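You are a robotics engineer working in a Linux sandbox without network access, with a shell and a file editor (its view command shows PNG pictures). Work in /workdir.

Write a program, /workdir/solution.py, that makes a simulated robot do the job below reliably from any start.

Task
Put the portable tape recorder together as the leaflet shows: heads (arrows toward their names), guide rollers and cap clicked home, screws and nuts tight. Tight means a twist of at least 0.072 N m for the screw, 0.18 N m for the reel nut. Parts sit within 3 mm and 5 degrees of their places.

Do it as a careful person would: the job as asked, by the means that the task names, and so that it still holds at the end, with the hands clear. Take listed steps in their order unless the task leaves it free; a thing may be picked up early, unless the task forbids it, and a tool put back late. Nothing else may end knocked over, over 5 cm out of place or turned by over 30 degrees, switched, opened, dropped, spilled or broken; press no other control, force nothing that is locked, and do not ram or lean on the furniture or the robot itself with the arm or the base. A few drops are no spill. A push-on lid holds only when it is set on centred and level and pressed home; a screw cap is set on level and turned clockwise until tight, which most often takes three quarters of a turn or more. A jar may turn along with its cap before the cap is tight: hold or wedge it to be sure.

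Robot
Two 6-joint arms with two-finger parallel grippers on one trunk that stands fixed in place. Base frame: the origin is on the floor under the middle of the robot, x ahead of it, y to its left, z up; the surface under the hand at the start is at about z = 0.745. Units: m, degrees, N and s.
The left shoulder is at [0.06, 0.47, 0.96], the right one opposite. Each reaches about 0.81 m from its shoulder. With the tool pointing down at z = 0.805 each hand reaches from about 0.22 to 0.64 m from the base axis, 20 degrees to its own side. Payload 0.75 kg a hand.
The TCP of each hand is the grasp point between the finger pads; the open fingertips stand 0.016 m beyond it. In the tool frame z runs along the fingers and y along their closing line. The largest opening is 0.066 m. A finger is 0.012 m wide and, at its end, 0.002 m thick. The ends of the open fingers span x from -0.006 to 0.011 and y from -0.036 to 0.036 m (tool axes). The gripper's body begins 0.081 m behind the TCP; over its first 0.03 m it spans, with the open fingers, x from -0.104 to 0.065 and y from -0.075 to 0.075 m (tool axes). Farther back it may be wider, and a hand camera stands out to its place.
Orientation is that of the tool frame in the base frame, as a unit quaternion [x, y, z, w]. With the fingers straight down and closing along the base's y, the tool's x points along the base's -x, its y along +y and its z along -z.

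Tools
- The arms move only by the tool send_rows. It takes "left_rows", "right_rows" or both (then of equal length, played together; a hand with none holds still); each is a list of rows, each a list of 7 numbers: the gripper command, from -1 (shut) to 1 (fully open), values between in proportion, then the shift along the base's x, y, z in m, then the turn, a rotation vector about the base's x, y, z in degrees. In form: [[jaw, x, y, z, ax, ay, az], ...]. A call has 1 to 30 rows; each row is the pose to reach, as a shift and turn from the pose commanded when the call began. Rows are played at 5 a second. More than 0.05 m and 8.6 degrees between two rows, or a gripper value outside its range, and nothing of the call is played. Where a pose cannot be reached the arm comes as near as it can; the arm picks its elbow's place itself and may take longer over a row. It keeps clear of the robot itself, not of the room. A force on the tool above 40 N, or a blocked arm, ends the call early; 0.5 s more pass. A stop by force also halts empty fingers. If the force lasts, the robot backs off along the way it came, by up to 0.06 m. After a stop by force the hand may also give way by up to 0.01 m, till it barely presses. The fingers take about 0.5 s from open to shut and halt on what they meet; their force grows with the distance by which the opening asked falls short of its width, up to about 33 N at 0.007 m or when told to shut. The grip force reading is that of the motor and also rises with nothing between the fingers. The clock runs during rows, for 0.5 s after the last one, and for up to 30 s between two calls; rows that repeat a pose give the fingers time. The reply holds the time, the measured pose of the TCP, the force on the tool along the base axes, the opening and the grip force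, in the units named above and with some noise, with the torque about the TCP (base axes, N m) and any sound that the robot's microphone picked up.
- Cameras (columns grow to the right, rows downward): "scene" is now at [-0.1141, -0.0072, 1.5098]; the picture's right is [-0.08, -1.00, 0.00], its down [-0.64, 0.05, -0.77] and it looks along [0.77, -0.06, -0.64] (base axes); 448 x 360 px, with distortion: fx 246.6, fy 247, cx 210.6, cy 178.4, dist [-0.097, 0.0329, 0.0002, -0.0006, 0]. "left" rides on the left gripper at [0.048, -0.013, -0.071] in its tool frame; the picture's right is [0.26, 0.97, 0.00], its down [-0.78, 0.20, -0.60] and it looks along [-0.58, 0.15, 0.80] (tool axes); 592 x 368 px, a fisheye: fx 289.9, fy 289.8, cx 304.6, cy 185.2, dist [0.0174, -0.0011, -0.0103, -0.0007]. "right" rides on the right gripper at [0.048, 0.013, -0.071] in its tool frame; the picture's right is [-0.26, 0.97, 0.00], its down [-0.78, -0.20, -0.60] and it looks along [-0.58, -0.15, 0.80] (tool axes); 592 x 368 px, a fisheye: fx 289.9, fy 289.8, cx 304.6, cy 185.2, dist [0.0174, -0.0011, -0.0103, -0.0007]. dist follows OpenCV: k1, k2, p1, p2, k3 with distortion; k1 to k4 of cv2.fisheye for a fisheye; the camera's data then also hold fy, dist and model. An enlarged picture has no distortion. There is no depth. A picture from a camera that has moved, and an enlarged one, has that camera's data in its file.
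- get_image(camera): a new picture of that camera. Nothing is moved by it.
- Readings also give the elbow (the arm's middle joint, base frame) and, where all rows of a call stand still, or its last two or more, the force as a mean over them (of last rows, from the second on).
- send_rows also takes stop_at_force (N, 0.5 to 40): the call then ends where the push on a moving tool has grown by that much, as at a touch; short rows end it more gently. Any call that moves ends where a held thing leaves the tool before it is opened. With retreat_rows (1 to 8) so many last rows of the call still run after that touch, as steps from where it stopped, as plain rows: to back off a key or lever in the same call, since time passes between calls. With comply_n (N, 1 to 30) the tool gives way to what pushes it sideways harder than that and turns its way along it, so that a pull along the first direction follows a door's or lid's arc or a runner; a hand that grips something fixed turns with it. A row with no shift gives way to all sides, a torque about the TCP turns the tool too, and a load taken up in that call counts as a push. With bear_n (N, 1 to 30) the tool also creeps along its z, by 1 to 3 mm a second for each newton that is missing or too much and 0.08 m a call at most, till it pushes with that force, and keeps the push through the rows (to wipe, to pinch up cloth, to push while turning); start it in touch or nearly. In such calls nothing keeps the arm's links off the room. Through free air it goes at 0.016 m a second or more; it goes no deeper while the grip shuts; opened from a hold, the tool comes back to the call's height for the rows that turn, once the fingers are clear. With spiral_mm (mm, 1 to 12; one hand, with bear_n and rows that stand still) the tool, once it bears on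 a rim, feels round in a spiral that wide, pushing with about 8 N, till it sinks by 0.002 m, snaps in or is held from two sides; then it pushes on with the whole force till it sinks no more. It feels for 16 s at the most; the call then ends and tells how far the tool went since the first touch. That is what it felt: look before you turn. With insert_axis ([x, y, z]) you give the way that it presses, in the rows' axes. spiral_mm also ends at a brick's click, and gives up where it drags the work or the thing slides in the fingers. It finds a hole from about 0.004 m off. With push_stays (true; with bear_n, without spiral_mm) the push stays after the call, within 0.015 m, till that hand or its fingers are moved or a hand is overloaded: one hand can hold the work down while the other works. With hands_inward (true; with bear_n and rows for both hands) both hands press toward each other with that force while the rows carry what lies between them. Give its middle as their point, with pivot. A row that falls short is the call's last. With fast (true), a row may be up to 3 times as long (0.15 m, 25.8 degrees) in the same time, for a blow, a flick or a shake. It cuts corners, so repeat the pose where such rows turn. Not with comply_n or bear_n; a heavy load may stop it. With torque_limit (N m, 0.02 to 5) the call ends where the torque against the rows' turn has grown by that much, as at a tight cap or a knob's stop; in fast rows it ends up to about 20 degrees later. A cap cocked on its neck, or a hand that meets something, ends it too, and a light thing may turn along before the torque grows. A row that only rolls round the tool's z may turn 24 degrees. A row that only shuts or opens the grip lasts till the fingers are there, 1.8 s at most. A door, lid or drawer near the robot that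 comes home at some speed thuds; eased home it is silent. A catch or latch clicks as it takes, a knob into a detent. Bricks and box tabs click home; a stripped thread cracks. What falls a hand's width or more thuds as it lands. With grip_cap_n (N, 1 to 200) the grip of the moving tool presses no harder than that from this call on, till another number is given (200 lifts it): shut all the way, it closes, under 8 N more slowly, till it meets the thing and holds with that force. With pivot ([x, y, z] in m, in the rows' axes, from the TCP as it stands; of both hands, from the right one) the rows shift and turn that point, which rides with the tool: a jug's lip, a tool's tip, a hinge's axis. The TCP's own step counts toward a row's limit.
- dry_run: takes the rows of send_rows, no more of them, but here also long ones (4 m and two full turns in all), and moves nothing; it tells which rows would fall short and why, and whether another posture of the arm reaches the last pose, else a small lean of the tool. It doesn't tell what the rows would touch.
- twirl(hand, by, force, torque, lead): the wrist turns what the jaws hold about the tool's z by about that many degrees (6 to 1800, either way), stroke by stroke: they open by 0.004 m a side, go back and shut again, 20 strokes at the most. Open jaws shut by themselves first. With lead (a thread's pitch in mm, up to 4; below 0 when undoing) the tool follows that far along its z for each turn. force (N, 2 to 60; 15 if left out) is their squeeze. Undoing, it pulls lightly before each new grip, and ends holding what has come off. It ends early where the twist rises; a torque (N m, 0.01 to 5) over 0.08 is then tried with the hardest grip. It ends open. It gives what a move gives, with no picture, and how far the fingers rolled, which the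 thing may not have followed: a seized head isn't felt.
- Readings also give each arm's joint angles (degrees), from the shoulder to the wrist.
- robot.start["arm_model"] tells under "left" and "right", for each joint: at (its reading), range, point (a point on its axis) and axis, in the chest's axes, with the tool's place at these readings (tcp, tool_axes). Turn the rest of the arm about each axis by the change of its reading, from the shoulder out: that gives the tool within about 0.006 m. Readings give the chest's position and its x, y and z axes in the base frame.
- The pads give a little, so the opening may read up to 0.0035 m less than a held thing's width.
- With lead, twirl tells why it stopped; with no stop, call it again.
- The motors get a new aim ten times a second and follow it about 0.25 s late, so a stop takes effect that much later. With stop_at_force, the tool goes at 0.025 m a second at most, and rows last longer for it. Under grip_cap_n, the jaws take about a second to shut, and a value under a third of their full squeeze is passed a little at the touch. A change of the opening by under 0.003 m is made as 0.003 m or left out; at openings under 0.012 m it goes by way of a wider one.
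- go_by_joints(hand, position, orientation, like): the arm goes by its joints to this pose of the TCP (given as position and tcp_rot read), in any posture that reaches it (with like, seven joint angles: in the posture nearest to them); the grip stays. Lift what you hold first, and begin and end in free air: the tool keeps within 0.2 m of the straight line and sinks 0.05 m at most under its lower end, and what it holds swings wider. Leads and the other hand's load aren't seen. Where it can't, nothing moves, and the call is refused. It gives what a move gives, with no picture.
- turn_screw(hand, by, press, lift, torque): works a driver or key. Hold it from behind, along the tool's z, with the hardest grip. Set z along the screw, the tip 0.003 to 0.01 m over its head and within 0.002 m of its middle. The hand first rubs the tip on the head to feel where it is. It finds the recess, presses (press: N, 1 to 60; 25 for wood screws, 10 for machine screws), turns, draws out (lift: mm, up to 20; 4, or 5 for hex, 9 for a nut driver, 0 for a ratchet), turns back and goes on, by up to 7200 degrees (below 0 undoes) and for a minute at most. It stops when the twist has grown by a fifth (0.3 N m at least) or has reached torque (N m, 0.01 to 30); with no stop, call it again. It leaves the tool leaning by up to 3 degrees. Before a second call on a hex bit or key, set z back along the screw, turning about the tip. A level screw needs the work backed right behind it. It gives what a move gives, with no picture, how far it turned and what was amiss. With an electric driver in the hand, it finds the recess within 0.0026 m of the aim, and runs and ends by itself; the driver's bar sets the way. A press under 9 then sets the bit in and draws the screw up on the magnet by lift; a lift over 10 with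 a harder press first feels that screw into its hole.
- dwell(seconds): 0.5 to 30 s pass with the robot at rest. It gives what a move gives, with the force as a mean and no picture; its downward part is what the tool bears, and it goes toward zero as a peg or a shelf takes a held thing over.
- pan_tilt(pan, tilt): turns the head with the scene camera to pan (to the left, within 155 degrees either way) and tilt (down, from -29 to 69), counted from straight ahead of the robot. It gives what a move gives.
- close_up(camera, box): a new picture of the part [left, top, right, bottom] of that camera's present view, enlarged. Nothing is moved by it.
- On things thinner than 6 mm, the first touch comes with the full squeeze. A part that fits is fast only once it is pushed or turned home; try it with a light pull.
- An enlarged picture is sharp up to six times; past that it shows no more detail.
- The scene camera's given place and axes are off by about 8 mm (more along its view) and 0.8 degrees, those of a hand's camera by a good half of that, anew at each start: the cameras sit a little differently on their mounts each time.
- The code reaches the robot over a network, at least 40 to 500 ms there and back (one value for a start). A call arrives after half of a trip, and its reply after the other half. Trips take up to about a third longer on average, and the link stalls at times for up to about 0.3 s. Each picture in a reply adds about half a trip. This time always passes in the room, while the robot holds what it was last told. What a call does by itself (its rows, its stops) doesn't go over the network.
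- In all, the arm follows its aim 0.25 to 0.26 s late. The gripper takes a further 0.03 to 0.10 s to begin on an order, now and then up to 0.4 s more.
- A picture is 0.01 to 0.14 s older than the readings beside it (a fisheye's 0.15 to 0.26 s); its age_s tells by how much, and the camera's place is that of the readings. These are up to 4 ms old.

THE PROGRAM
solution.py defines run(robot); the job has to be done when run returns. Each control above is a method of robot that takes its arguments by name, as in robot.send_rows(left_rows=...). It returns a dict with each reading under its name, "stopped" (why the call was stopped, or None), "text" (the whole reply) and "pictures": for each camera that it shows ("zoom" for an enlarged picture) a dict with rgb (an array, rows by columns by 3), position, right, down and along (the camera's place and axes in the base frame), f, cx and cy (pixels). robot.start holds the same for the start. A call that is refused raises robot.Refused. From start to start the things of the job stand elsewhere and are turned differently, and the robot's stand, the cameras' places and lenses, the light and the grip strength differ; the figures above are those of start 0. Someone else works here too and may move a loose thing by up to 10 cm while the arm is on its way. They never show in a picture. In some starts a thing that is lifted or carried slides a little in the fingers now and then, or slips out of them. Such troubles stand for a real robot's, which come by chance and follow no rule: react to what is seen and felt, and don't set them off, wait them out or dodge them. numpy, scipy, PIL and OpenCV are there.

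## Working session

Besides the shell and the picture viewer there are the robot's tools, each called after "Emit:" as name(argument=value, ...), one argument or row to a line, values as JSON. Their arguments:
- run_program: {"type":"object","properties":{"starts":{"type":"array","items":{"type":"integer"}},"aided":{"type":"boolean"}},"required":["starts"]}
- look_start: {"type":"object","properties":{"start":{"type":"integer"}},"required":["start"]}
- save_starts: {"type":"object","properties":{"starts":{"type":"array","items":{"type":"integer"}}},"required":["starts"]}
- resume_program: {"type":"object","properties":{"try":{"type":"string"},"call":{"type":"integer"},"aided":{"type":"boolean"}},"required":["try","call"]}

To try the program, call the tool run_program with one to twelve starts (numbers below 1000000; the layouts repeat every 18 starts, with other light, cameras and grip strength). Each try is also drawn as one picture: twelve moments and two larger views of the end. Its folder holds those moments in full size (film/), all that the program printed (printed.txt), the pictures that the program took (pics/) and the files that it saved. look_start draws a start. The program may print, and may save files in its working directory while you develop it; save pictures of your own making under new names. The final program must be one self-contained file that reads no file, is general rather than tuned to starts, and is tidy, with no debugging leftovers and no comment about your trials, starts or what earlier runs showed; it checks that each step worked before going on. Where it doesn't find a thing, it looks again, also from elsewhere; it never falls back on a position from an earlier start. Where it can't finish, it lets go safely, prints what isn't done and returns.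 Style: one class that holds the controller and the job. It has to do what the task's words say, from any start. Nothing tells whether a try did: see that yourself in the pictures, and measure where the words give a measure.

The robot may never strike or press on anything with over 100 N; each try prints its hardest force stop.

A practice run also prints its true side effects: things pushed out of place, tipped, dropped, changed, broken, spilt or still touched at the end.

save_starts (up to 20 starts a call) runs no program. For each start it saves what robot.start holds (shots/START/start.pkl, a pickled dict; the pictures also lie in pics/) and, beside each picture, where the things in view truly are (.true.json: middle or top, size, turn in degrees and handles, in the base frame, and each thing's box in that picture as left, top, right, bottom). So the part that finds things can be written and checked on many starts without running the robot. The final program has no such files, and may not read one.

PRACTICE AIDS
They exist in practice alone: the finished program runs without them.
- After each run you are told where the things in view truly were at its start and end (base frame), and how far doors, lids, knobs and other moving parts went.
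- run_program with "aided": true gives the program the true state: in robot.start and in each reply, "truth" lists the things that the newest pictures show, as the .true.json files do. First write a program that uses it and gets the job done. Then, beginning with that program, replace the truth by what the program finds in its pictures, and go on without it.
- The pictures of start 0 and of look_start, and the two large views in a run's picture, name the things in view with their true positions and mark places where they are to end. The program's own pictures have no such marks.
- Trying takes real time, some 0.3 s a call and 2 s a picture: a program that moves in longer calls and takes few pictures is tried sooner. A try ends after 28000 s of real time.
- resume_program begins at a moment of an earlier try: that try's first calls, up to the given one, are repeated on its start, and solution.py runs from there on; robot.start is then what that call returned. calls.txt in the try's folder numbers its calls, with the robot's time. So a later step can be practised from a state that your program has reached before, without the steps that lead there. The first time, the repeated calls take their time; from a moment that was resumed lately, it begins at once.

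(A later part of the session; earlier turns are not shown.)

Emit:
run_program(
  starts=[237,238,239,240,241,242,244,245,247,248,249,251],
)

```text
start 237: the program ran to its end; ended at 2224 s after 1448 calls; force stops 1, the hardest at 40 N; side effects: none; picture: runs/035_start237/film.png
truly, at the start (base frame, m): portable tape recorder middle [0.54, -0.064, 0.798], turned -81.0 degrees; head cover middle [0.352, -0.135, 0.762], turned -88.0 degrees; reel table middle [0.298, 0.276, 0.752], turned 22.0 degrees; empty reel middle [0.569, 0.286, 0.75], turned -170.0 degrees; reel table middle [0.438, -0.37, 0.752], turned 110.0 degrees; empty reel middle [0.573, -0.343, 0.75], turned -79.0 degrees; capstan sleeve middle [0.319, -0.297, 0.755], turned 143.0 degrees; pinch roller middle [0.452, -0.298, 0.753], turned 30.0 degrees; erase head middle [0.446, 0.317, 0.754], turned -68.0 degrees; record head middle [0.381, 0.134, 0.754], turned 155.0 degrees; playback head middle [0.274, 0.196, 0.754], turned 132.0 degrees; screw middle [0.344, 0.12, 0.748], turned -67.0 degrees; screw middle [0.311, -0.373, 0.749], turned -17.0 degrees; guide roller middle [0.343, 0.2, 0.754], turned -24.0 degrees; guide roller middle [0.351, -0.38, 0.754], turned 100.0 degrees; roller cap middle [0.402, 0.357, 0.751], turned -77.0 degrees
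truly, at the end (base frame, m): portable tape recorder middle [0.54, -0.064, 0.798], turned -81.0 degrees; head cover middle [0.484, -0.054, 0.832], turned -82.0 degrees; reel table middle [0.298, 0.276, 0.752], turned 22.0 degrees; empty reel middle [0.569, 0.286, 0.75], turned -170.0 degrees; reel table middle [0.438, -0.37, 0.752], turned 110.0 degrees; empty reel middle [0.573, -0.343, 0.75], turned -79.0 degrees; capstan sleeve middle [0.502, -0.155, 0.825], turned 54.0 degrees; pinch roller middle [0.478, -0.158, 0.823], turned 98.0 degrees; record head middle [0.483, -0.054, 0.829], turned -81.0 degrees; playback head middle [0.488, -0.088, 0.829], turned -81.0 degrees; screw middle [0.474, 0.009, 0.843], turned 160.0 degrees; screw middle [0.493, -0.117, 0.843], turned -59.0 degrees; guide roller middle [0.477, 0.054, 0.824], turned 33.0 degrees; guide roller middle [0.351, -0.38, 0.754], turned 100.0 degrees; roller cap middle [0.478, -0.159, 0.837], turned 19.0 degrees; reel nut middle [0.354, 0.022, 0.752], turned 14.0 degrees
screw: the screw is not where it was
screw: the screw is not where it was
screw: the screw is not where it was
screw: the screw is not where it was
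roller cap: the roller cap is not where it was
guide roller: the guide roller is nowhere to be seen
guide roller: the guide roller is nowhere to be seen
guide roller: the guide roller is nowhere to be seen
guide roller: the guide roller is nowhere to be seen
guide roller: the guide roller is nowhere to be seen
guide roller: the guide roller is nowhere to be seen

start 238: the program ran to its end; ended at 3329 s after 2277 calls; force stops 1, the hardest at 47 N; side effects: none; picture: runs/035_start238/film.png
truly, at the start (base frame, m): portable tape recorder middle [0.644, -0.066, 0.798], turned 75.0 degrees; head cover middle [0.453, -0.207, 0.762], turned -88.0 degrees; reel table middle [0.562, 0.247, 0.752], turned 114.0 degrees; empty reel middle [0.717, 0.219, 0.75], turned 85.0 degrees; reel table middle [0.549, -0.4, 0.752], turned 109.0 degrees; empty reel middle [0.697, -0.355, 0.75], turned 35.0 degrees; capstan sleeve middle [0.376, -0.42, 0.755], turned 152.0 degrees; pinch roller middle [0.453, -0.323, 0.753], turned 15.0 degrees; erase head middle [0.458, 0.038, 0.754], turned 47.0 degrees; record head middle [0.351, -0.063, 0.754], turned 45.0 degrees; playback head middle [0.482, 0.222, 0.754], turned 88.0 degrees; screw middle [0.418, 0.252, 0.748], turned 167.0 degrees; screw middle [0.42, -0.411, 0.748], turned -108.0 degrees; guide roller middle [0.583, 0.325, 0.754], turned 110.0 degrees; guide roller middle [0.572, -0.308, 0.754], turned 85.0 degrees; roller cap middle [0.456, -0.098, 0.751], turned -36.0 degrees
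truly, at the end (base frame, m): portable tape recorder middle [0.531, -0.04, 0.798], turned 89.0 degrees; head cover middle [0.585, -0.059, 0.832], turned 89.0 degrees; reel table middle [0.485, 0.032, 0.822], turned 64.0 degrees; empty reel middle [0.485, 0.032, 0.834], turned 86.0 degrees; reel table middle [0.483, -0.111, 0.822], turned -164.0 degrees; empty reel middle [0.483, -0.112, 0.834], turned 148.0 degrees; capstan sleeve middle [0.584, 0.044, 0.825], turned 168.0 degrees; pinch roller middle [0.608, 0.044, 0.823], turned 6.0 degrees; erase head middle [0.585, -0.093, 0.829], turned 89.0 degrees; record head middle [0.585, -0.059, 0.829], turned 89.0 degrees; playback head middle [0.586, -0.025, 0.829], turned 90.0 degrees; screw middle [0.586, 0.005, 0.843], turned 79.0 degrees; screw middle [0.584, -0.123, 0.843], turned -84.0 degrees; guide roller middle [0.577, 0.085, 0.824], turned 38.0 degrees; guide roller middle [0.574, -0.167, 0.824], turned 150.0 degrees; roller cap middle [0.608, 0.044, 0.837], turned -116.0 degrees
record head: stopped in row 29 (right hand): the force on the tool passed its limit at 47 N (the readings are from after the stop); the commanded pose is now the measured one
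record head: the record head could not be brought into a fit grasp

start 239: the program ran to its end; ended at 2431 s after 1674 calls; force stops 0; side effects: none; picture: runs/035_start239/film.png
truly, at the start (base frame, m): portable tape recorder middle [0.515, 0.05, 0.798], turned -90.0 degrees; head cover middle [0.36, -0.007, 0.762], turned -89.0 degrees; reel table middle [0.393, 0.313, 0.752], turned 175.0 degrees; empty reel middle [0.682, 0.363, 0.75], turned -66.0 degrees; reel table middle [0.356, -0.251, 0.752], turned 171.0 degrees; empty reel middle [0.549, -0.207, 0.75], turned 145.0 degrees; capstan sleeve middle [0.342, -0.138, 0.755], turned 36.0 degrees; pinch roller middle [0.43, -0.186, 0.753], turned 171.0 degrees; erase head middle [0.328, 0.106, 0.754], turned -154.0 degrees; record head middle [0.515, 0.281, 0.754], turned 165.0 degrees; playback head middle [0.427, 0.46, 0.754], turned -93.0 degrees; screw middle [0.351, -0.105, 0.748], turned -116.0 degrees; screw middle [0.298, 0.059, 0.748], turned -85.0 degrees; guide roller middle [0.493, 0.45, 0.754], turned 150.0 degrees; guide roller middle [0.263, -0.291, 0.754], turned -76.0 degrees; roller cap middle [0.245, -0.04, 0.751], turned 43.0 degrees
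truly, at the end (base frame, m): portable tape recorder middle [0.515, 0.05, 0.798], turned -90.0 degrees; head cover middle [0.46, 0.067, 0.832], turned -91.0 degrees; reel table middle [0.562, 0.122, 0.822], turned -104.0 degrees; empty reel middle [0.562, 0.122, 0.834], turned -83.0 degrees; reel table middle [0.562, -0.022, 0.822], turned -99.0 degrees; empty reel middle [0.562, -0.022, 0.834], turned 84.0 degrees; capstan sleeve middle [0.463, -0.035, 0.825], turned 96.0 degrees; pinch roller middle [0.439, -0.035, 0.823], turned 131.0 degrees; erase head middle [0.46, 0.102, 0.829], turned -89.0 degrees; record head middle [0.46, 0.068, 0.829], turned -90.0 degrees; playback head middle [0.46, 0.034, 0.829], turned -90.0 degrees; screw middle [0.46, 0.004, 0.843], turned -165.0 degrees; screw middle [0.46, 0.132, 0.843], turned 6.0 degrees; guide roller middle [0.47, 0.176, 0.824], turned 65.0 degrees; guide roller middle [0.47, -0.076, 0.824], turned 35.0 degrees; roller cap middle [0.439, -0.035, 0.837], turned -76.0 degrees

start 240: the program ran to its end; ended at 3351 s after 1978 calls; force stops 0; side effects: none; picture: runs/035_start240/film.png
truly, at the start (base frame, m): portable tape recorder middle [0.59, -0.037, 0.798], turned -92.0 degrees; head cover middle [0.394, -0.112, 0.762], turned -94.0 degrees; reel table middle [0.476, 0.232, 0.752], turned 15.0 degrees; empty reel middle [0.639, 0.263, 0.75], turned -51.0 degrees; reel table middle [0.408, -0.303, 0.752], turned -143.0 degrees; empty reel middle [0.6, -0.301, 0.75], turned 16.0 degrees; capstan sleeve middle [0.298, 0.041, 0.755], turned -81.0 degrees; pinch roller middle [0.433, 0.066, 0.753], turned 6.0 degrees; erase head middle [0.449, 0.012, 0.754], turned 16.0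 degrees; record head middle [0.407, 0.255, 0.754], turned -123.0 degrees; playback head middle [0.396, 0.201, 0.754], turned 162.0 degrees; screw middle [0.298, -0.003, 0.748], turned 159.0 degrees; screw middle [0.305, 0.08, 0.748], turned 131.0 degrees; guide roller middle [0.438, 0.115, 0.754], turned -75.0 degrees; guide roller middle [0.455, -0.381, 0.754], turned -174.0 degrees; roller cap middle [0.347, 0.374, 0.751], turned -36.0 degrees
truly, at the end (base frame, m): portable tape recorder middle [0.59, -0.037, 0.798], turned -92.0 degrees; head cover middle [0.535, -0.016, 0.832], turned 88.0 degrees; reel table middle [0.64, 0.034, 0.822], turned 84.0 degrees; empty reel middle [0.64, 0.034, 0.834], turned -81.0 degrees; reel table middle [0.635, -0.11, 0.822], turned 135.0 degrees; empty reel middle [0.635, -0.11, 0.834], turned -35.0 degrees; capstan sleeve middle [0.536, -0.12, 0.825], turned -147.0 degrees; pinch roller middle [0.512, -0.119, 0.823], turned -26.0 degrees; record head middle [0.536, -0.017, 0.829], turned -92.0 degrees; playback head middle [0.535, -0.051, 0.829], turned -92.0 degrees; screw middle [0.534, -0.081, 0.843], turned 149.0 degrees; screw middle [0.538, 0.047, 0.843], turned -163.0 degrees; guide roller middle [0.55, 0.091, 0.824], turned -112.0 degrees; guide roller middle [0.541, -0.161, 0.824], turned -65.0 degrees; roller cap middle [0.512, -0.119, 0.837], turned 162.0 degrees; reel nut middle [0.64, 0.034, 0.847], turned -95.0 degrees

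start 241: the program ran to its end; ended at 2215 s after 1589 calls; force stops 0; side effects: none; picture: runs/035_start241/film.png
truly, at the start (base frame, m): portable tape recorder middle [0.514, -0.05, 0.798], turned -90.0 degrees; head cover middle [0.363, -0.054, 0.762], turned -87.0 degrees; reel table middle [0.38, 0.183, 0.752], turned 110.0 degrees; empty reel middle [0.624, 0.303, 0.75], turned -164.0 degrees; reel table middle [0.447, -0.308, 0.752], turned 89.0 degrees; empty reel middle [0.585, -0.317, 0.75], turned -129.0 degrees; capstan sleeve middle [0.355, -0.357, 0.755], turned -145.0 degrees; pinch roller middle [0.368, -0.224, 0.753], turned -21.0 degrees; erase head middle [0.347, -0.161, 0.754], turned -3.0 degrees; record head middle [0.417, 0.35, 0.754], turned 0.0 degrees; playback head middle [0.292, 0.228, 0.754], turned -155.0 degrees; screw middle [0.42, -0.255, 0.748], turned -96.0 degrees; screw middle [0.458, 0.19, 0.749], turned -34.0 degrees; guide roller middle [0.336, 0.321, 0.754], turned -125.0 degrees; guide roller middle [0.316, -0.391, 0.754], turned -166.0 degrees; roller cap middle [0.36, 0.066, 0.751], turned -105.0 degrees
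truly, at the end (base frame, m): portable tape recorder middle [0.514, -0.05, 0.798], turned -90.0 degrees; head cover middle [0.461, -0.033, 0.832], turned -90.0 degrees; reel table middle [0.562, 0.022, 0.822], turned 31.0 degrees; empty reel middle [0.562, 0.022, 0.834], turned -118.0 degrees; reel table middle [0.562, -0.122, 0.822], turned 158.0 degrees; empty reel middle [0.562, -0.122, 0.834], turned -89.0 degrees; pinch roller middle [0.439, -0.135, 0.823], turned 38.0 degrees; erase head middle [0.46, 0.002, 0.829], turned -91.0 degrees; record head middle [0.46, -0.032, 0.829], turned -90.0 degrees; playback head middle [0.46, -0.066, 0.829], turned -90.0 degrees; screw middle [0.46, 0.032, 0.843], turned 158.0 degrees; screw middle [0.46, -0.096, 0.843], turned 148.0 degrees; guide roller middle [0.47, 0.076, 0.824], turned 46.0 degrees; guide roller middle [0.47, -0.176, 0.824], turned 114.0 degrees; roller cap middle [0.439, -0.135, 0.837], turned -74.0 degrees; reel nut middle [0.562, 0.022, 0.847], turned -151.0 degrees

start 242: the program ran to its end; ended at 2428 s after 1580 calls; force stops 0; side effects: none; picture: runs/035_start242/film.png
truly, at the start (base frame, m): portable tape recorder middle [0.535, 0.024, 0.798], turned -90.0 degrees; head cover middle [0.374, -0.049, 0.762], turned 95.0 degrees; reel table middle [0.419, 0.364, 0.752], turned -29.0 degrees; empty reel middle [0.595, 0.319, 0.75], turned -119.0 degrees; reel table middle [0.309, -0.233, 0.752], turned 98.0 degrees; empty reel middle [0.521, -0.258, 0.75], turned -10.0 degrees; capstan sleeve middle [0.368, 0.088, 0.755], turned -91.0 degrees; pinch roller middle [0.413, -0.346, 0.753], turned 96.0 degrees; erase head middle [0.353, 0.297, 0.754], turned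 -145.0 degrees; record head middle [0.339, 0.246, 0.754], turned 97.0 degrees; playback head middle [0.391, 0.158, 0.754], turned 3.0 degrees; screw middle [0.296, 0.315, 0.748], turned -173.0 degrees; screw middle [0.339, -0.153, 0.749], turned 113.0 degrees; guide roller middle [0.462, 0.287, 0.754], turned -158.0 degrees; guide roller middle [0.33, -0.35, 0.754], turned 56.0 degrees; roller cap middle [0.459, 0.225, 0.751], turned 152.0 degrees
truly, at the end (base frame, m): portable tape recorder middle [0.535, 0.024, 0.798], turned -90.0 degrees; head cover middle [0.48, 0.042, 0.832], turned -90.0 degrees; reel table middle [0.582, 0.097, 0.822], turned 34.0 degrees; empty reel middle [0.582, 0.096, 0.834], turned -6.0 degrees; reel table middle [0.582, -0.048, 0.822], turned -1.0 degrees; empty reel middle [0.582, -0.047, 0.834], turned -39.0 degrees; capstan sleeve middle [0.484, -0.061, 0.825], turned -80.0 degrees; pinch roller middle [0.459, -0.061, 0.823], turned -153.0 degrees; erase head middle [0.48, 0.076, 0.829], turned -89.0 degrees; record head middle [0.48, 0.042, 0.829], turned -90.0 degrees; playback head middle [0.48, 0.008, 0.829], turned -90.0 degrees; screw middle [0.48, 0.106, 0.843], turned 27.0 degrees; screw middle [0.48, -0.022, 0.843], turned 154.0 degrees; guide roller middle [0.49, 0.15, 0.824], turned 113.0 degrees; guide roller middle [0.491, -0.102, 0.824], turned -114.0 degrees; roller cap middle [0.459, -0.061, 0.837], turned -138.0 degrees

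start 244: the program ran to its end; ended at 2848 s after 1751 calls; force stops 0; side effects: none; picture: runs/035_start244/film.png
truly, at the start (base frame, m): portable tape recorder middle [0.665, 0.1, 0.798], turned -94.0 degrees; head cover middle [0.494, 0.085, 0.762], turned -95.0 degrees; reel table middle [0.433, 0.452, 0.752], turned 173.0 degrees; empty reel middle [0.666, 0.346, 0.75], turned -172.0 degrees; reel table middle [0.406, -0.169, 0.752], turned 11.0 degrees; empty reel middle [0.602, -0.146, 0.75], turned -81.0 degrees; capstan sleeve middle [0.667, -0.24, 0.755], turned -87.0 degrees; pinch roller middle [0.469, -0.036, 0.753], turned 30.0 degrees; erase head middle [0.345, 0.035, 0.754], turned -72.0 degrees; record head middle [0.445, 0.287, 0.754], turned -139.0 degrees; playback head middle [0.346, 0.363, 0.754], turned 81.0 degrees; screw middle [0.39, 0.4, 0.749], turned 157.0 degrees; screw middle [0.499, 0.354, 0.748], turned -88.0 degrees; guide roller middle [0.451, 0.362, 0.754], turned -114.0 degrees; guide roller middle [0.483, -0.21, 0.754], turned 155.0 degrees; roller cap middle [0.644, 0.471, 0.751], turned 159.0 degrees
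truly, at the end (base frame, m): portable tape recorder middle [0.533, 0.084, 0.798], turned -89.0 degrees; head cover middle [0.477, 0.1, 0.832], turned -89.0 degrees; reel table middle [0.579, 0.157, 0.822], turned -135.0 degrees; empty reel middle [0.579, 0.157, 0.834], turned 162.0 degrees; reel table middle [0.582, 0.014, 0.822], turned 93.0 degrees; empty reel middle [0.582, 0.013, 0.834], turned 18.0 degrees; pinch roller middle [0.459, -0.003, 0.823], turned 26.0 degrees; erase head middle [0.477, 0.135, 0.829], turned -88.0 degrees; record head middle [0.478, 0.101, 0.829], turned -89.0 degrees; playback head middle [0.479, 0.067, 0.829], turned -88.0 degrees; screw middle [0.479, 0.037, 0.843], turned 38.0 degrees; screw middle [0.476, 0.165, 0.843], turned 46.0 degrees; guide roller middle [0.485, 0.209, 0.824], turned 158.0 degrees; guide roller middle [0.491, -0.043, 0.824], turned -159.0 degrees; roller cap middle [0.459, -0.003, 0.837], turned 153.0 degrees; reel nut middle [0.579, 0.157, 0.847], turned -141.0 degrees

start 245: the program ran to its end; ended at 2587 s after 1571 calls; force stops 0; side effects: none; picture: runs/035_start245/film.png
truly, at the start (base frame, m): portable tape recorder middle [0.509, -0.003, 0.798], turned -91.0 degrees; head cover middle [0.351, 0.021, 0.762], turned 84.0 degrees; reel table middle [0.36, 0.316, 0.752], turned 108.0 degrees; empty reel middle [0.549, 0.36, 0.75], turned -158.0 degrees; reel table middle [0.467, -0.268, 0.752], turned -67.0 degrees; empty reel middle [0.605, -0.271, 0.75], turned 118.0 degrees; capstan sleeve middle [0.397, -0.339, 0.755], turned 17.0 degrees; pinch roller middle [0.351, -0.318, 0.753], turned -131.0 degrees; erase head middle [0.354, 0.149, 0.754], turned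 20.0 degrees; record head middle [0.283, 0.301, 0.754], turned -11.0 degrees; playback head middle [0.565, 0.217, 0.754], turned 67.0 degrees; screw middle [0.424, 0.264, 0.749], turned -148.0 degrees; screw middle [0.43, 0.394, 0.748], turned 168.0 degrees; guide roller middle [0.507, 0.24, 0.754], turned -156.0 degrees; guide roller middle [0.39, -0.239, 0.754], turned -140.0 degrees; roller cap middle [0.487, 0.195, 0.751], turned -91.0 degrees
truly, at the end (base frame, m): portable tape recorder middle [0.51, -0.002, 0.798], turned -91.0 degrees; head cover middle [0.456, 0.017, 0.832], turned -92.0 degrees; reel table middle [0.559, 0.068, 0.822], turned 19.0 degrees; empty reel middle [0.558, 0.069, 0.834], turned -80.0 degrees; reel table middle [0.556, -0.075, 0.822], turned -110.0 degrees; empty reel middle [0.556, -0.075, 0.834], turned 142.0 degrees; capstan sleeve middle [0.456, -0.087, 0.825], turned -118.0 degrees; pinch roller middle [0.433, -0.086, 0.823], turned -44.0 degrees; erase head middle [0.456, 0.05, 0.829], turned -91.0 degrees; record head middle [0.455, 0.016, 0.829], turned -91.0 degrees; playback head middle [0.455, -0.018, 0.829], turned -91.0 degrees; screw middle [0.456, 0.08, 0.843], turned 42.0 degrees; guide roller middle [0.467, 0.124, 0.824], turned 111.0 degrees; guide roller middle [0.463, -0.128, 0.824], turned -152.0 degrees; roller cap middle [0.433, -0.086, 0.837], turned -31.0 degrees; reel nut middle [0.558, 0.069, 0.847], turned 157.0 degrees

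start 247: the program ran to its end; ended at 2499 s after 1632 calls; force stops 0; side effects: none; picture: runs/035_start247/film.png
truly, at the start (base frame, m): portable tape recorder middle [0.52, 0.019, 0.798], turned -93.0 degrees; head cover middle [0.36, -0.083, 0.762], turned -96.0 degrees; reel table middle [0.391, 0.345, 0.752], turned -135.0 degrees; empty reel middle [0.534, 0.311, 0.75], turned 44.0 degrees; reel table middle [0.365, -0.292, 0.752], turned 42.0 degrees; empty reel middle [0.519, -0.236, 0.75], turned 98.0 degrees; capstan sleeve middle [0.297, -0.189, 0.755], turned 177.0 degrees; pinch roller middle [0.226, -0.352, 0.753], turned -175.0 degrees; erase head middle [0.303, 0.171, 0.754], turned -168.0 degrees; record head middle [0.3, 0.012, 0.754], turned 172.0 degrees; playback head middle [0.418, 0.216, 0.754], turned 2.0 degrees; screw middle [0.363, 0.022, 0.748], turned -111.0 degrees; screw middle [0.399, -0.185, 0.748], turned -108.0 degrees; guide roller middle [0.254, 0.288, 0.754], turned -131.0 degrees; guide roller middle [0.293, -0.321, 0.754], turned 38.0 degrees; roller cap middle [0.297, 0.065, 0.751], turned -54.0 degrees
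truly, at the end (base frame, m): portable tape recorder middle [0.52, 0.019, 0.798], turned -93.0 degrees; head cover middle [0.466, 0.04, 0.832], turned -92.0 degrees; reel table middle [0.571, 0.088, 0.822], turned 132.0 degrees; empty reel middle [0.571, 0.089, 0.834], turned 140.0 degrees; reel table middle [0.564, -0.055, 0.822], turned 119.0 degrees; empty reel middle [0.564, -0.055, 0.834], turned 89.0 degrees; capstan sleeve middle [0.465, -0.064, 0.825], turned -85.0 degrees; pinch roller middle [0.441, -0.063, 0.823], turned -47.0 degrees; erase head middle [0.468, 0.073, 0.829], turned -92.0 degrees; record head middle [0.466, 0.039, 0.829], turned -93.0 degrees; playback head middle [0.465, 0.005, 0.829], turned -92.0 degrees; screw middle [0.469, 0.103, 0.843], turned 10.0 degrees; screw middle [0.463, -0.025, 0.843], turned 165.0 degrees; guide roller middle [0.481, 0.147, 0.824], turned 166.0 degrees; guide roller middle [0.47, -0.105, 0.824], turned 115.0 degrees; roller cap middle [0.441, -0.063, 0.837], turned -67.0 degrees

start 248: the program ran to its end; ended at 2724 s after 1913 calls; force stops 0; side effects: none; picture: runs/035_start248/film.png
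truly, at the start (base frame, m): portable tape recorder middle [0.58, 0.069, 0.798], turned -93.0 degrees; head cover middle [0.422, 0.006, 0.762], turned -88.0 degrees; reel table middle [0.35, 0.343, 0.752], turned 0.0 degrees; empty reel middle [0.645, 0.419, 0.75], turned -89.0 degrees; reel table middle [0.536, -0.231, 0.752], turned 159.0 degrees; empty reel middle [0.687, -0.254, 0.75], turned -49.0 degrees; capstan sleeve middle [0.312, -0.251, 0.755], turned 118.0 degrees; pinch roller middle [0.461, -0.266, 0.753], turned 125.0 degrees; erase head middle [0.313, 0.175, 0.759], turned 177.0 degrees; record head middle [0.503, 0.315, 0.754], turned -163.0 degrees; playback head middle [0.465, 0.401, 0.754], turned -57.0 degrees; screw middle [0.409, 0.16, 0.748], turned -162.0 degrees; screw middle [0.504, 0.399, 0.748], turned 173.0 degrees; guide roller middle [0.416, 0.116, 0.754], turned 152.0 degrees; guide roller middle [0.403, -0.199, 0.754], turned 58.0 degrees; roller cap middle [0.386, 0.264, 0.751], turned 111.0 degrees
truly, at the end (base frame, m): portable tape recorder middle [0.58, 0.069, 0.798], turned -93.0 degrees; head cover middle [0.526, 0.09, 0.832], turned -94.0 degrees; reel table middle [0.631, 0.138, 0.822], turned 125.0 degrees; empty reel middle [0.631, 0.139, 0.834], turned -54.0 degrees; reel table middle [0.623, -0.005, 0.822], turned -77.0 degrees; empty reel middle [0.623, -0.006, 0.834], turned 52.0 degrees; pinch roller middle [0.5, -0.011, 0.823], turned -163.0 degrees; erase head middle [0.528, 0.124, 0.829], turned -93.0 degrees; record head middle [0.526, 0.09, 0.829], turned -94.0 degrees; playback head middle [0.524, 0.056, 0.829], turned -93.0 degrees; screw middle [0.523, 0.026, 0.843], turned -92.0 degrees; screw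 middle [0.53, 0.154, 0.843], turned 41.0 degrees; guide roller middle [0.543, 0.198, 0.824], turned 92.0 degrees; guide roller middle [0.528, -0.054, 0.824], turned -6.0 degrees; roller cap middle [0.499, -0.011, 0.837], turned 178.0 degrees; reel nut middle [0.631, 0.138, 0.847], turned 120.0 degrees
screw: stopped in row 23 (left hand): the held thing left the tool; the commanded pose is now the measured one

start 249: the program ran to its end; ended at 2854 s after 1744 calls; force stops 0; side effects: none; picture: runs/035_start249/film.png
truly, at the start (base frame, m): portable tape recorder middle [0.529, 0.069, 0.798], turned -91.0 degrees; head cover middle [0.354, 0.112, 0.762], turned 102.0 degrees; reel table middle [0.288, 0.439, 0.752], turned -109.0 degrees; empty reel middle [0.589, 0.384, 0.75], turned -79.0 degrees; reel table middle [0.409, -0.218, 0.752], turned 178.0 degrees; empty reel middle [0.606, -0.199, 0.75], turned -11.0 degrees; capstan sleeve middle [0.249, -0.102, 0.755], turned -26.0 degrees; pinch roller middle [0.476, -0.165, 0.753], turned 30.0 degrees; erase head middle [0.37, 0.359, 0.754], turned 20.0 degrees; record head middle [0.476, 0.274, 0.754], turned -158.0 degrees; playback head middle [0.262, 0.137, 0.758], turned 168.0 degrees; screw middle [0.364, -0.059, 0.749], turned -4.0 degrees; screw middle [0.355, -0.143, 0.748], turned 174.0 degrees; guide roller middle [0.297, 0.341, 0.754], turned 38.0 degrees; guide roller middle [0.286, -0.268, 0.754], turned -50.0 degrees; roller cap middle [0.479, -0.116, 0.751], turned 57.0 degrees
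truly, at the end (base frame, m): portable tape recorder middle [0.529, 0.07, 0.798], turned -91.0 degrees; head cover middle [0.474, 0.088, 0.832], turned -91.0 degrees; reel table middle [0.577, 0.141, 0.822], turned -18.0 degrees; empty reel middle [0.577, 0.141, 0.834], turned -141.0 degrees; reel table middle [0.576, -0.003, 0.822], turned -92.0 degrees; empty reel middle [0.575, -0.003, 0.834], turned -11.0 degrees; pinch roller middle [0.452, -0.014, 0.823], turned -1.0 degrees; erase head middle [0.475, 0.122, 0.829], turned -90.0 degrees; record head middle [0.474, 0.088, 0.829], turned -90.0 degrees; playback head middle [0.474, 0.054, 0.829], turned -91.0 degrees; screw middle [0.475, 0.152, 0.843], turned 68.0 degrees; screw middle [0.474, 0.024, 0.843], turned 125.0 degrees; guide roller middle [0.485, 0.196, 0.824], turned -14.0 degrees; guide roller middle [0.483, -0.056, 0.824], turned 59.0 degrees; reel nut middle [0.577, 0.141, 0.847], turned -42.0 degrees; reel nut middle [0.575, -0.003, 0.847], turned 73.0 degrees
empty reel: stopped in row 5 (left hand): the held thing left the tool; the commanded pose is now the measured one

start 251: the program ran to its end; ended at 2625 s after 1811 calls; force stops 0; side effects: none; picture: runs/035_start251/film.png
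truly, at the start (base frame, m): portable tape recorder middle [0.531, -0.011, 0.798], turned -93.0 degrees; head cover middle [0.365, -0.098, 0.762], turned -88.0 degrees; reel table middle [0.414, 0.296, 0.752], turned -62.0 degrees; empty reel middle [0.621, 0.308, 0.75], turned -87.0 degrees; reel table middle [0.385, -0.295, 0.752], turned -80.0 degrees; empty reel middle [0.524, -0.269, 0.75], turned -77.0 degrees; capstan sleeve middle [0.632, -0.327, 0.755], turned -126.0 degrees; pinch roller middle [0.358, -0.22, 0.753], turned 119.0 degrees; erase head middle [0.481, 0.221, 0.754], turned -166.0 degrees; record head middle [0.579, 0.188, 0.754], turned 58.0 degrees; playback head middle [0.289, 0.263, 0.754], turned 96.0 degrees; screw middle [0.382, 0.122, 0.749], turned -152.0 degrees; screw middle [0.364, 0.174, 0.748], turned -164.0 degrees; guide roller middle [0.372, 0.071, 0.754], turned 53.0 degrees; guide roller middle [0.632, -0.243, 0.754], turned -69.0 degrees; roller cap middle [0.244, 0.145, 0.751], turned 145.0 degrees
truly, at the end (base frame, m): portable tape recorder middle [0.532, -0.011, 0.798], turned -93.0 degrees; head cover middle [0.479, 0.009, 0.832], turned -93.0 degrees; reel table middle [0.583, 0.058, 0.822], turned -136.0 degrees; empty reel middle [0.582, 0.058, 0.834], turned -108.0 degrees; reel table middle [0.575, -0.085, 0.822], turned 14.0 degrees; empty reel middle [0.575, -0.086, 0.834], turned -96.0 degrees; capstan sleeve middle [0.476, -0.093, 0.825], turned 0.0 degrees; pinch roller middle [0.452, -0.092, 0.823], turned 46.0 degrees; erase head middle [0.48, 0.044, 0.829], turned -93.0 degrees; record head middle [0.478, 0.01, 0.829], turned -93.0 degrees; playback head middle [0.476, -0.024, 0.829], turned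 -94.0 degrees; screw middle [0.481, 0.074, 0.843], turned 42.0 degrees; screw middle [0.475, -0.054, 0.843], turned 162.0 degrees; guide roller middle [0.494, 0.117, 0.824], turned -20.0 degrees; guide roller middle [0.481, -0.135, 0.824], turned -12.0 degrees; roller cap middle [0.452, -0.092, 0.837], turned 153.0 degrees
screw: the screw does not go onto its place
```

```bash
cd /workdir; for r in runs/035*; do echo $r $(grep -E "END" $r/log.txt); grep -E "MISHAP|CRASH|!!" $r/log.txt | grep -v "torque\|twist" | cut -c1-200; grep SIDE $r/log.txt | tr '\n' ';'; echo; done
```

```text
runs/035_start237 2224 END 10 done; mishaps 11 cpu 273.01 MB 356
   532 MISHAP screw: the screw is not where it was
   575 MISHAP screw: the screw is not where it was
   611 MISHAP screw: the screw is not where it was
   647 MISHAP screw: the screw is not where it was
   700   !! stopped in row 1 (right hand): the force on the tool passed its limit at 40 N (the readings are from after the stop); the commande ['grip', 'g', 'take', 'g', 'fetch']
   997   !! stopped in row 13 (left hand): the held thing left the tool; the commanded pose is now the measured one ['follow', 'g', 'tighten', 'advance', 'g']
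  1006   !! stopped in row 13 (left hand): the held thing left the tool; the commanded pose is now the measured one ['follow', 'g', 'tighten', 'advance', 'g']
  1015   !! stopped in row 16 (left hand): the held thing left the tool; the commanded pose is now the measured one ['follow', 'g', 'tighten', 'advance', 'g']
  1408 MISHAP roller cap: the roller cap is not where it was
  1693 MISHAP guide roller: the guide roller is nowhere to be seen
  1800 MISHAP guide roller: the guide roller is nowhere to be seen
  1906 MISHAP guide roller: the guide roller is nowhere to be seen
  2010 MISHAP guide roller: the guide roller is nowhere to be seen
  2117 MISHAP guide roller: the guide roller is nowhere to be seen
  2224 MISHAP guide roller: the guide roller is nowhere to be seen
   410   SIDE 0.24 was -88 truth [];
runs/035_start238 3328 END 17 done; mishaps 2 cpu 201.69 MB 339
   590   !! stopped in row 29 (right hand): the force on the tool passed its limit at 47 N (the readings are from after the stop); the command ['follow', 'g', 'glide', 'travel', 'take']
   590 MISHAP record head: stopped in row 29 (right hand): the force on the tool passed its limit at 47 N (the readings are from after the stop); the commanded pose is now the measured one
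   739 MISHAP record head: the record head could not be brought into a fit grasp
  1159   SIDE -0.18 was -30 truth [];
runs/035_start239 2431 END 17 done; mishaps 0 cpu 115.42 MB 292
   466   SIDE 0.21 was -89 truth [];
runs/035_start240 3350 END 17 done; mishaps 0 cpu 120.32 MB 312
   585   SIDE -0.09 was -94 truth [];   590   SIDE 0.04 was -94 truth [];
runs/035_start241 2215 END 17 done; mishaps 0 cpu 85.89 MB 292
   382   SIDE 0.27 was -88 truth [];
runs/035_start242 2428 END 17 done; mishaps 0 cpu 97.58 MB 293
  1153   !! stopped in row 15 (right hand): the held thing left the tool; the commanded pose is now the measured one ['follow', 'g', 'tighten', 'advance', 'g']
  1189   !! stopped in row 15 (right hand): the held thing left the tool; the commanded pose is now the measured one ['follow', 'g', 'tighten', 'advance', 'g']
   398   SIDE 0.07 was 94 truth [];   402   SIDE 0.34 was 95 truth [];
runs/035_start244 2848 END 17 done; mishaps 0 cpu 128.57 MB 293
  1408   !! stopped in row 13 (left hand): the held thing left the tool; the commanded pose is now the measured one ['follow', 'g', 'tighten', 'advance', 'g']
   721   SIDE 0.08 was 45 truth [];   725   SIDE 0.03 was 46 truth [];
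runs/035_start245 2587 END 17 done; mishaps 0 cpu 104.02 MB 292
   535   SIDE 0.21 was 84 truth [];
runs/035_start247 2499 END 17 done; mishaps 0 cpu 94.07 MB 293
   460   SIDE -0.54 was 83 truth [];
runs/035_start248 2724 END 17 done; mishaps 1 cpu 118.11 MB 293
   633   !! stopped in row 23 (left hand): the held thing left the tool; the commanded pose is now the measured one ['follow', 'g', 'glide', 'travel', 'offer']
   633 MISHAP screw: stopped in row 23 (left hand): the held thing left the tool; the commanded pose is now the measured one
  1044   !! stopped in row 4 (left hand): the held thing left the tool; the commanded pose is now the measured one ['follow', 'g', 'tighten', 'advance', 'g']
  1334   !! stopped in row 8 (left hand): the held thing left the tool; the commanded pose is now the measured one ['follow', 'g', 'tighten', 'advance', 'g']
   535   SIDE 0.06 was -89 truth [];   539   SIDE 0.02 was -89 truth [];
runs/035_start249 2854 END 17 done; mishaps 1 cpu 114.37 MB 292
  1922   !! stopped in row 5 (left hand): the held thing left the tool; the commanded pose is now the measured one ['follow', 'g', 'glide', 'travel', 'offer']
  1922 MISHAP empty reel: stopped in row 5 (left hand): the held thing left the tool; the commanded pose is now the measured one
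   614   SIDE -0.12 was -78 truth [];
runs/035_start251 2625 END 17 done; mishaps 1 cpu 106.08 MB 293
   744 MISHAP screw: the screw does not go onto its place
   432   SIDE 0.14 was -89 truth [];
```

```bash
cd /workdir; grep -n "def closed_side" -A28 dev/src/c_vision.py; grep -n "head cover" -B1 -A6 dev/src/b_shapes.py | head -50; awk '/===== head cover 3 insert/{f=1} f{print} /===== screw/{if(f)exit}' runs/035_start240/log.txt | grep -v "##\|ease" | cut -c1-170
```

```text
444:def closed_side(view, pose):
445-    """How strongly a view tells that the cover lies as its pose says (above 0) or the other way round (below 0).
446-    Its closed side darkens downward; its open side is darker, and darkest at the top."""
447-    eye = carry(inv(pose), view.pose[:3, 3])
448-    side = np.c_[np.linspace(-55, 55, 40), np.full(40, 16.5 * np.sign(eye[1]))]
449-    points = carry(pose, np.vstack([level(side, z) for z in (27, 22, 10, 5)]))
450-    spots = pixels(view, points)
451-    shown = (~hidden(points, view.pose[:3, 3], view.screens) & (abs(2 * spots - view.size) < view.size).all(1)).reshape(4, -1).all(0)
452-    if shown.sum() < 12 or abs(eye[1]) - 16.5 * MM < 0.15 * eye[2]:
453-        return 0
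454-    light = cv2.remap(np.float32(view.light), np.float32(spots).reshape(4, -1, 2), None, cv2.INTER_LINEAR)
455-    upper, lower = np.median(light[:2, shown]), np.median(light[2:, shown])
456-    return np.sign(eye[1]) * (upper - lower + 0.15 * upper + 0.15)
457-
458-
459-def wrong_shade(view, name, pose):
460-    """How surely (0 to 1) a head is too light to be the black one, or too dark to be the silver one."""
461-    sense = {"erase head": 1, "record head": -1}.get(name)
462-    body = silhouette(view, placed(THINGS[name].shape[:1], pose))
463-    return sigmoid(sense * (np.percentile(np.float32(view.light[body]), 25) + 0.68) / 0.12) if sense and body.any() else 0
464-
465-
466-def find_recorder(view):
467-    places = candidates(view, RECORDER, TABLE, 3)
468-    found = [find(view, RECORDER, RECORDER.rests, place, 0.12, (8, 2), 4) for place in places]
469-    return max(found, key=lambda result: result.colour + result.score, default=None)
470-
471-
472-def find_things(view, wanted, height, refuted=()):
236-    "playback head": kind(head_shape("gold"), **HEAD),
237:    "head cover": kind(cover_shape(), 33, 32, period=360, scale=35),
238-    "screw": kind(screw_shape(), 9, 17.5, 4.2, rests=((81, 0),), perches=(INVERTED,), scale=7),
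239-    "capstan sleeve": kind(lathe(barrel(7, 0, 20) + bore(3.3, 20)) + core(7, 0.5, 19.1, "gold")
240-                           + mark(disc(3.3), 19.2, "dark"), 14, 14, perches=(LYING,)),
241-    "pinch roller": kind(pinch_roller_shape(), 28, 11, 4, perches=(LYING,)),
242-    "roller cap": kind(lathe(barrel(9, 0, 12) + [(0, 12)]) + core(9, 0.5, 11.3, "blue"), 18, 8, perches=(LYING, INVERTED)),
243-    "guide roller": kind(guide_shape(), 25, 14, 7, perches=(LYING,)),
--
271-    [seat(name, x, -60, 8, 8, 6.5, "click") for name, x in (("erase head", -52), ("record head", -18), ("playback head", 16))],
272:    [seat("head cover", -18, -60, 0, 31)],
273:    [seat("screw", x, -60, 19, 36.5, 5, "screw", 0.8, "head cover") for x in (-82, 46)],
274-    [seat("capstan sleeve", 85, -57, 0, 22), seat("pinch roller", 85, -81, 0, 24), seat("roller cap", 85, -81, 16, 24, 4, "click")],
275-    [seat("guide roller", x, -50, 0, 17.3, 5, "click") for x in (-126, 126)],
276-    [seat("reel table", x, 42, 0, 36.5) for x in (-72, 72)],
277-    [seat("empty reel", x, 42, 14, 36.5) for x in (-72, 72)],
278-    [seat("reel nut", x, 42, 25, 36.5, 5.5, "screw", 1) for x in (-72, 72)],
279-]
   570 ===== head cover 3 insert
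   570 state at call 339
   585 look right -> v041
   585   rest head cover True 0.76 0.76 moved [ 0.2  2.1 -0.3] at [ 395.7 -109.5  761.4] tilt 0.68
   585   SIDE -0.09 was -94 truth []
   590 look right -> v042
   590   rest head cover True 0.78 0.9 moved [ 0.79 -0.67 -0.39] at [ 396.5 -110.2  761.1] tilt 0.24
   590   SIDE 0.04 was -94 truth []
   590 TAKE head cover right lean -30 cost 3.06 rise 0.0 last True end [538.3 -16.4 813.6] -92 0 tilts 30 30 cpu 50.27
   598 look right -> v043
   598   rest head cover True 0.78 0.81 moved [ 0.09 -0.09  0.41] at [ 396.6 -110.3  761.5] tilt 0.39
   601   settle 2 calls, miss [-0.2 -1.1 -1. ] of 1.5 Fz -2.1
   602 look right -> v044
   605   settle 2 calls, miss [-0.3  0.   0.3] of 0.6 Fz -2.8
   620   settle 13 calls, miss [-0.  -0.9  1.3] of 0.6 Fz -1.9
   620   second 0.89 [ 0.1  0.4  0.7 -0.1 -0.2 -0. ]
   622   grip 0 -> 32.7 33.1
   634 look right -> v045
   634   held 0.93 grip at [ 2.2  0.1 14.3] slid [-0.24  0.1   0.51] [-0.3  0.5  0.1] gap 32.7
   634   rec True 0.88 94 [-0.   0.2 -0.5 -0.  -0.1 -0.1]
   640   settle 5 calls, miss [-0.  -0.6  0.8] of 1 Fz -0.6
   641 look right -> v046
   641   held 0.96 grip at [ 1.2  0.1 14.3] slid [-0.94 -0.01  0.01] [ 0.   0.4 -0. ] gap 32.7
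   641   rec True 0.94 86 [ 0.1  0.1  0.   0.  -0.  -0.1]
   647   settle 4 calls, miss [ 0.3  0.2 -1.1] of 0.5 Fz -1.1
   680   EASE True 2.32 rest 0 clear 31
   681   grip 42 -> 42.6 0.0
   684 look right -> v047
   684   rec True 0.87 188 [ 0.2 -0.   0.2  0.  -0.1  0.1]
   684   MEASURE head cover True 0.91 [-0.5  0.5  0.4] yaw -0.01 tilt 0.43 truth []
   684 ===== head cover 3 finish
   684 state at call 418
   684 ===== screw 4 insert
```

```bash
cd /workdir; cat dev/pics.py; grep -n "def cover_shape" -A12 dev/src/b_shapes.py; python3 dev/pics.py 035_start240 41 42 43 44 45 47 && echo ok
```

```text
from dbg import *
R='/workdir/runs/'+sys.argv[1]+'/'
ims=[]
for n in sys.argv[2:]:
    f=glob.glob(R+'v%03d_*.jpg'%int(n))[0];im=cv2.imread(f)[...,::-1].copy();cv2.putText(im,n,(10,30),0,1,(255,255,0),2);ims.append(im)
sheet(ims,3,size=(592,592))
116:def cover_shape():
117-    holes = mark(disc(3.15, -64), 34) + mark(disc(3.15, 64), 34)
118-    walls = prism(oblong(-75, -72, -16.5, 16.5), 0, 34, "dark") + prism(oblong(72, 75, -16.5, 16.5), 0, 34, "dark")
119-    for wall in walls:
120-        wall.edges = wall.edges[np.minimum(wall.edges[:, 2], wall.edges[:, 5]) < 30 * MM]
121-    top = prism(oblong(-75, 75, -16.5, 16.5), 31, 34, "slate", rims=(False, True))
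122-    back = prism(oblong(-75, 75, 14, 16.5), 0, 31, "dark", rims=(True, False))
123-    return top + walls + back + holes
124-
125-
126-def reel_shape():
127-    """Its painted disc is too thin to hide anything; its hub, spokes and rim do that."""
128-    def arc(radius, first, last, count):
ok
```

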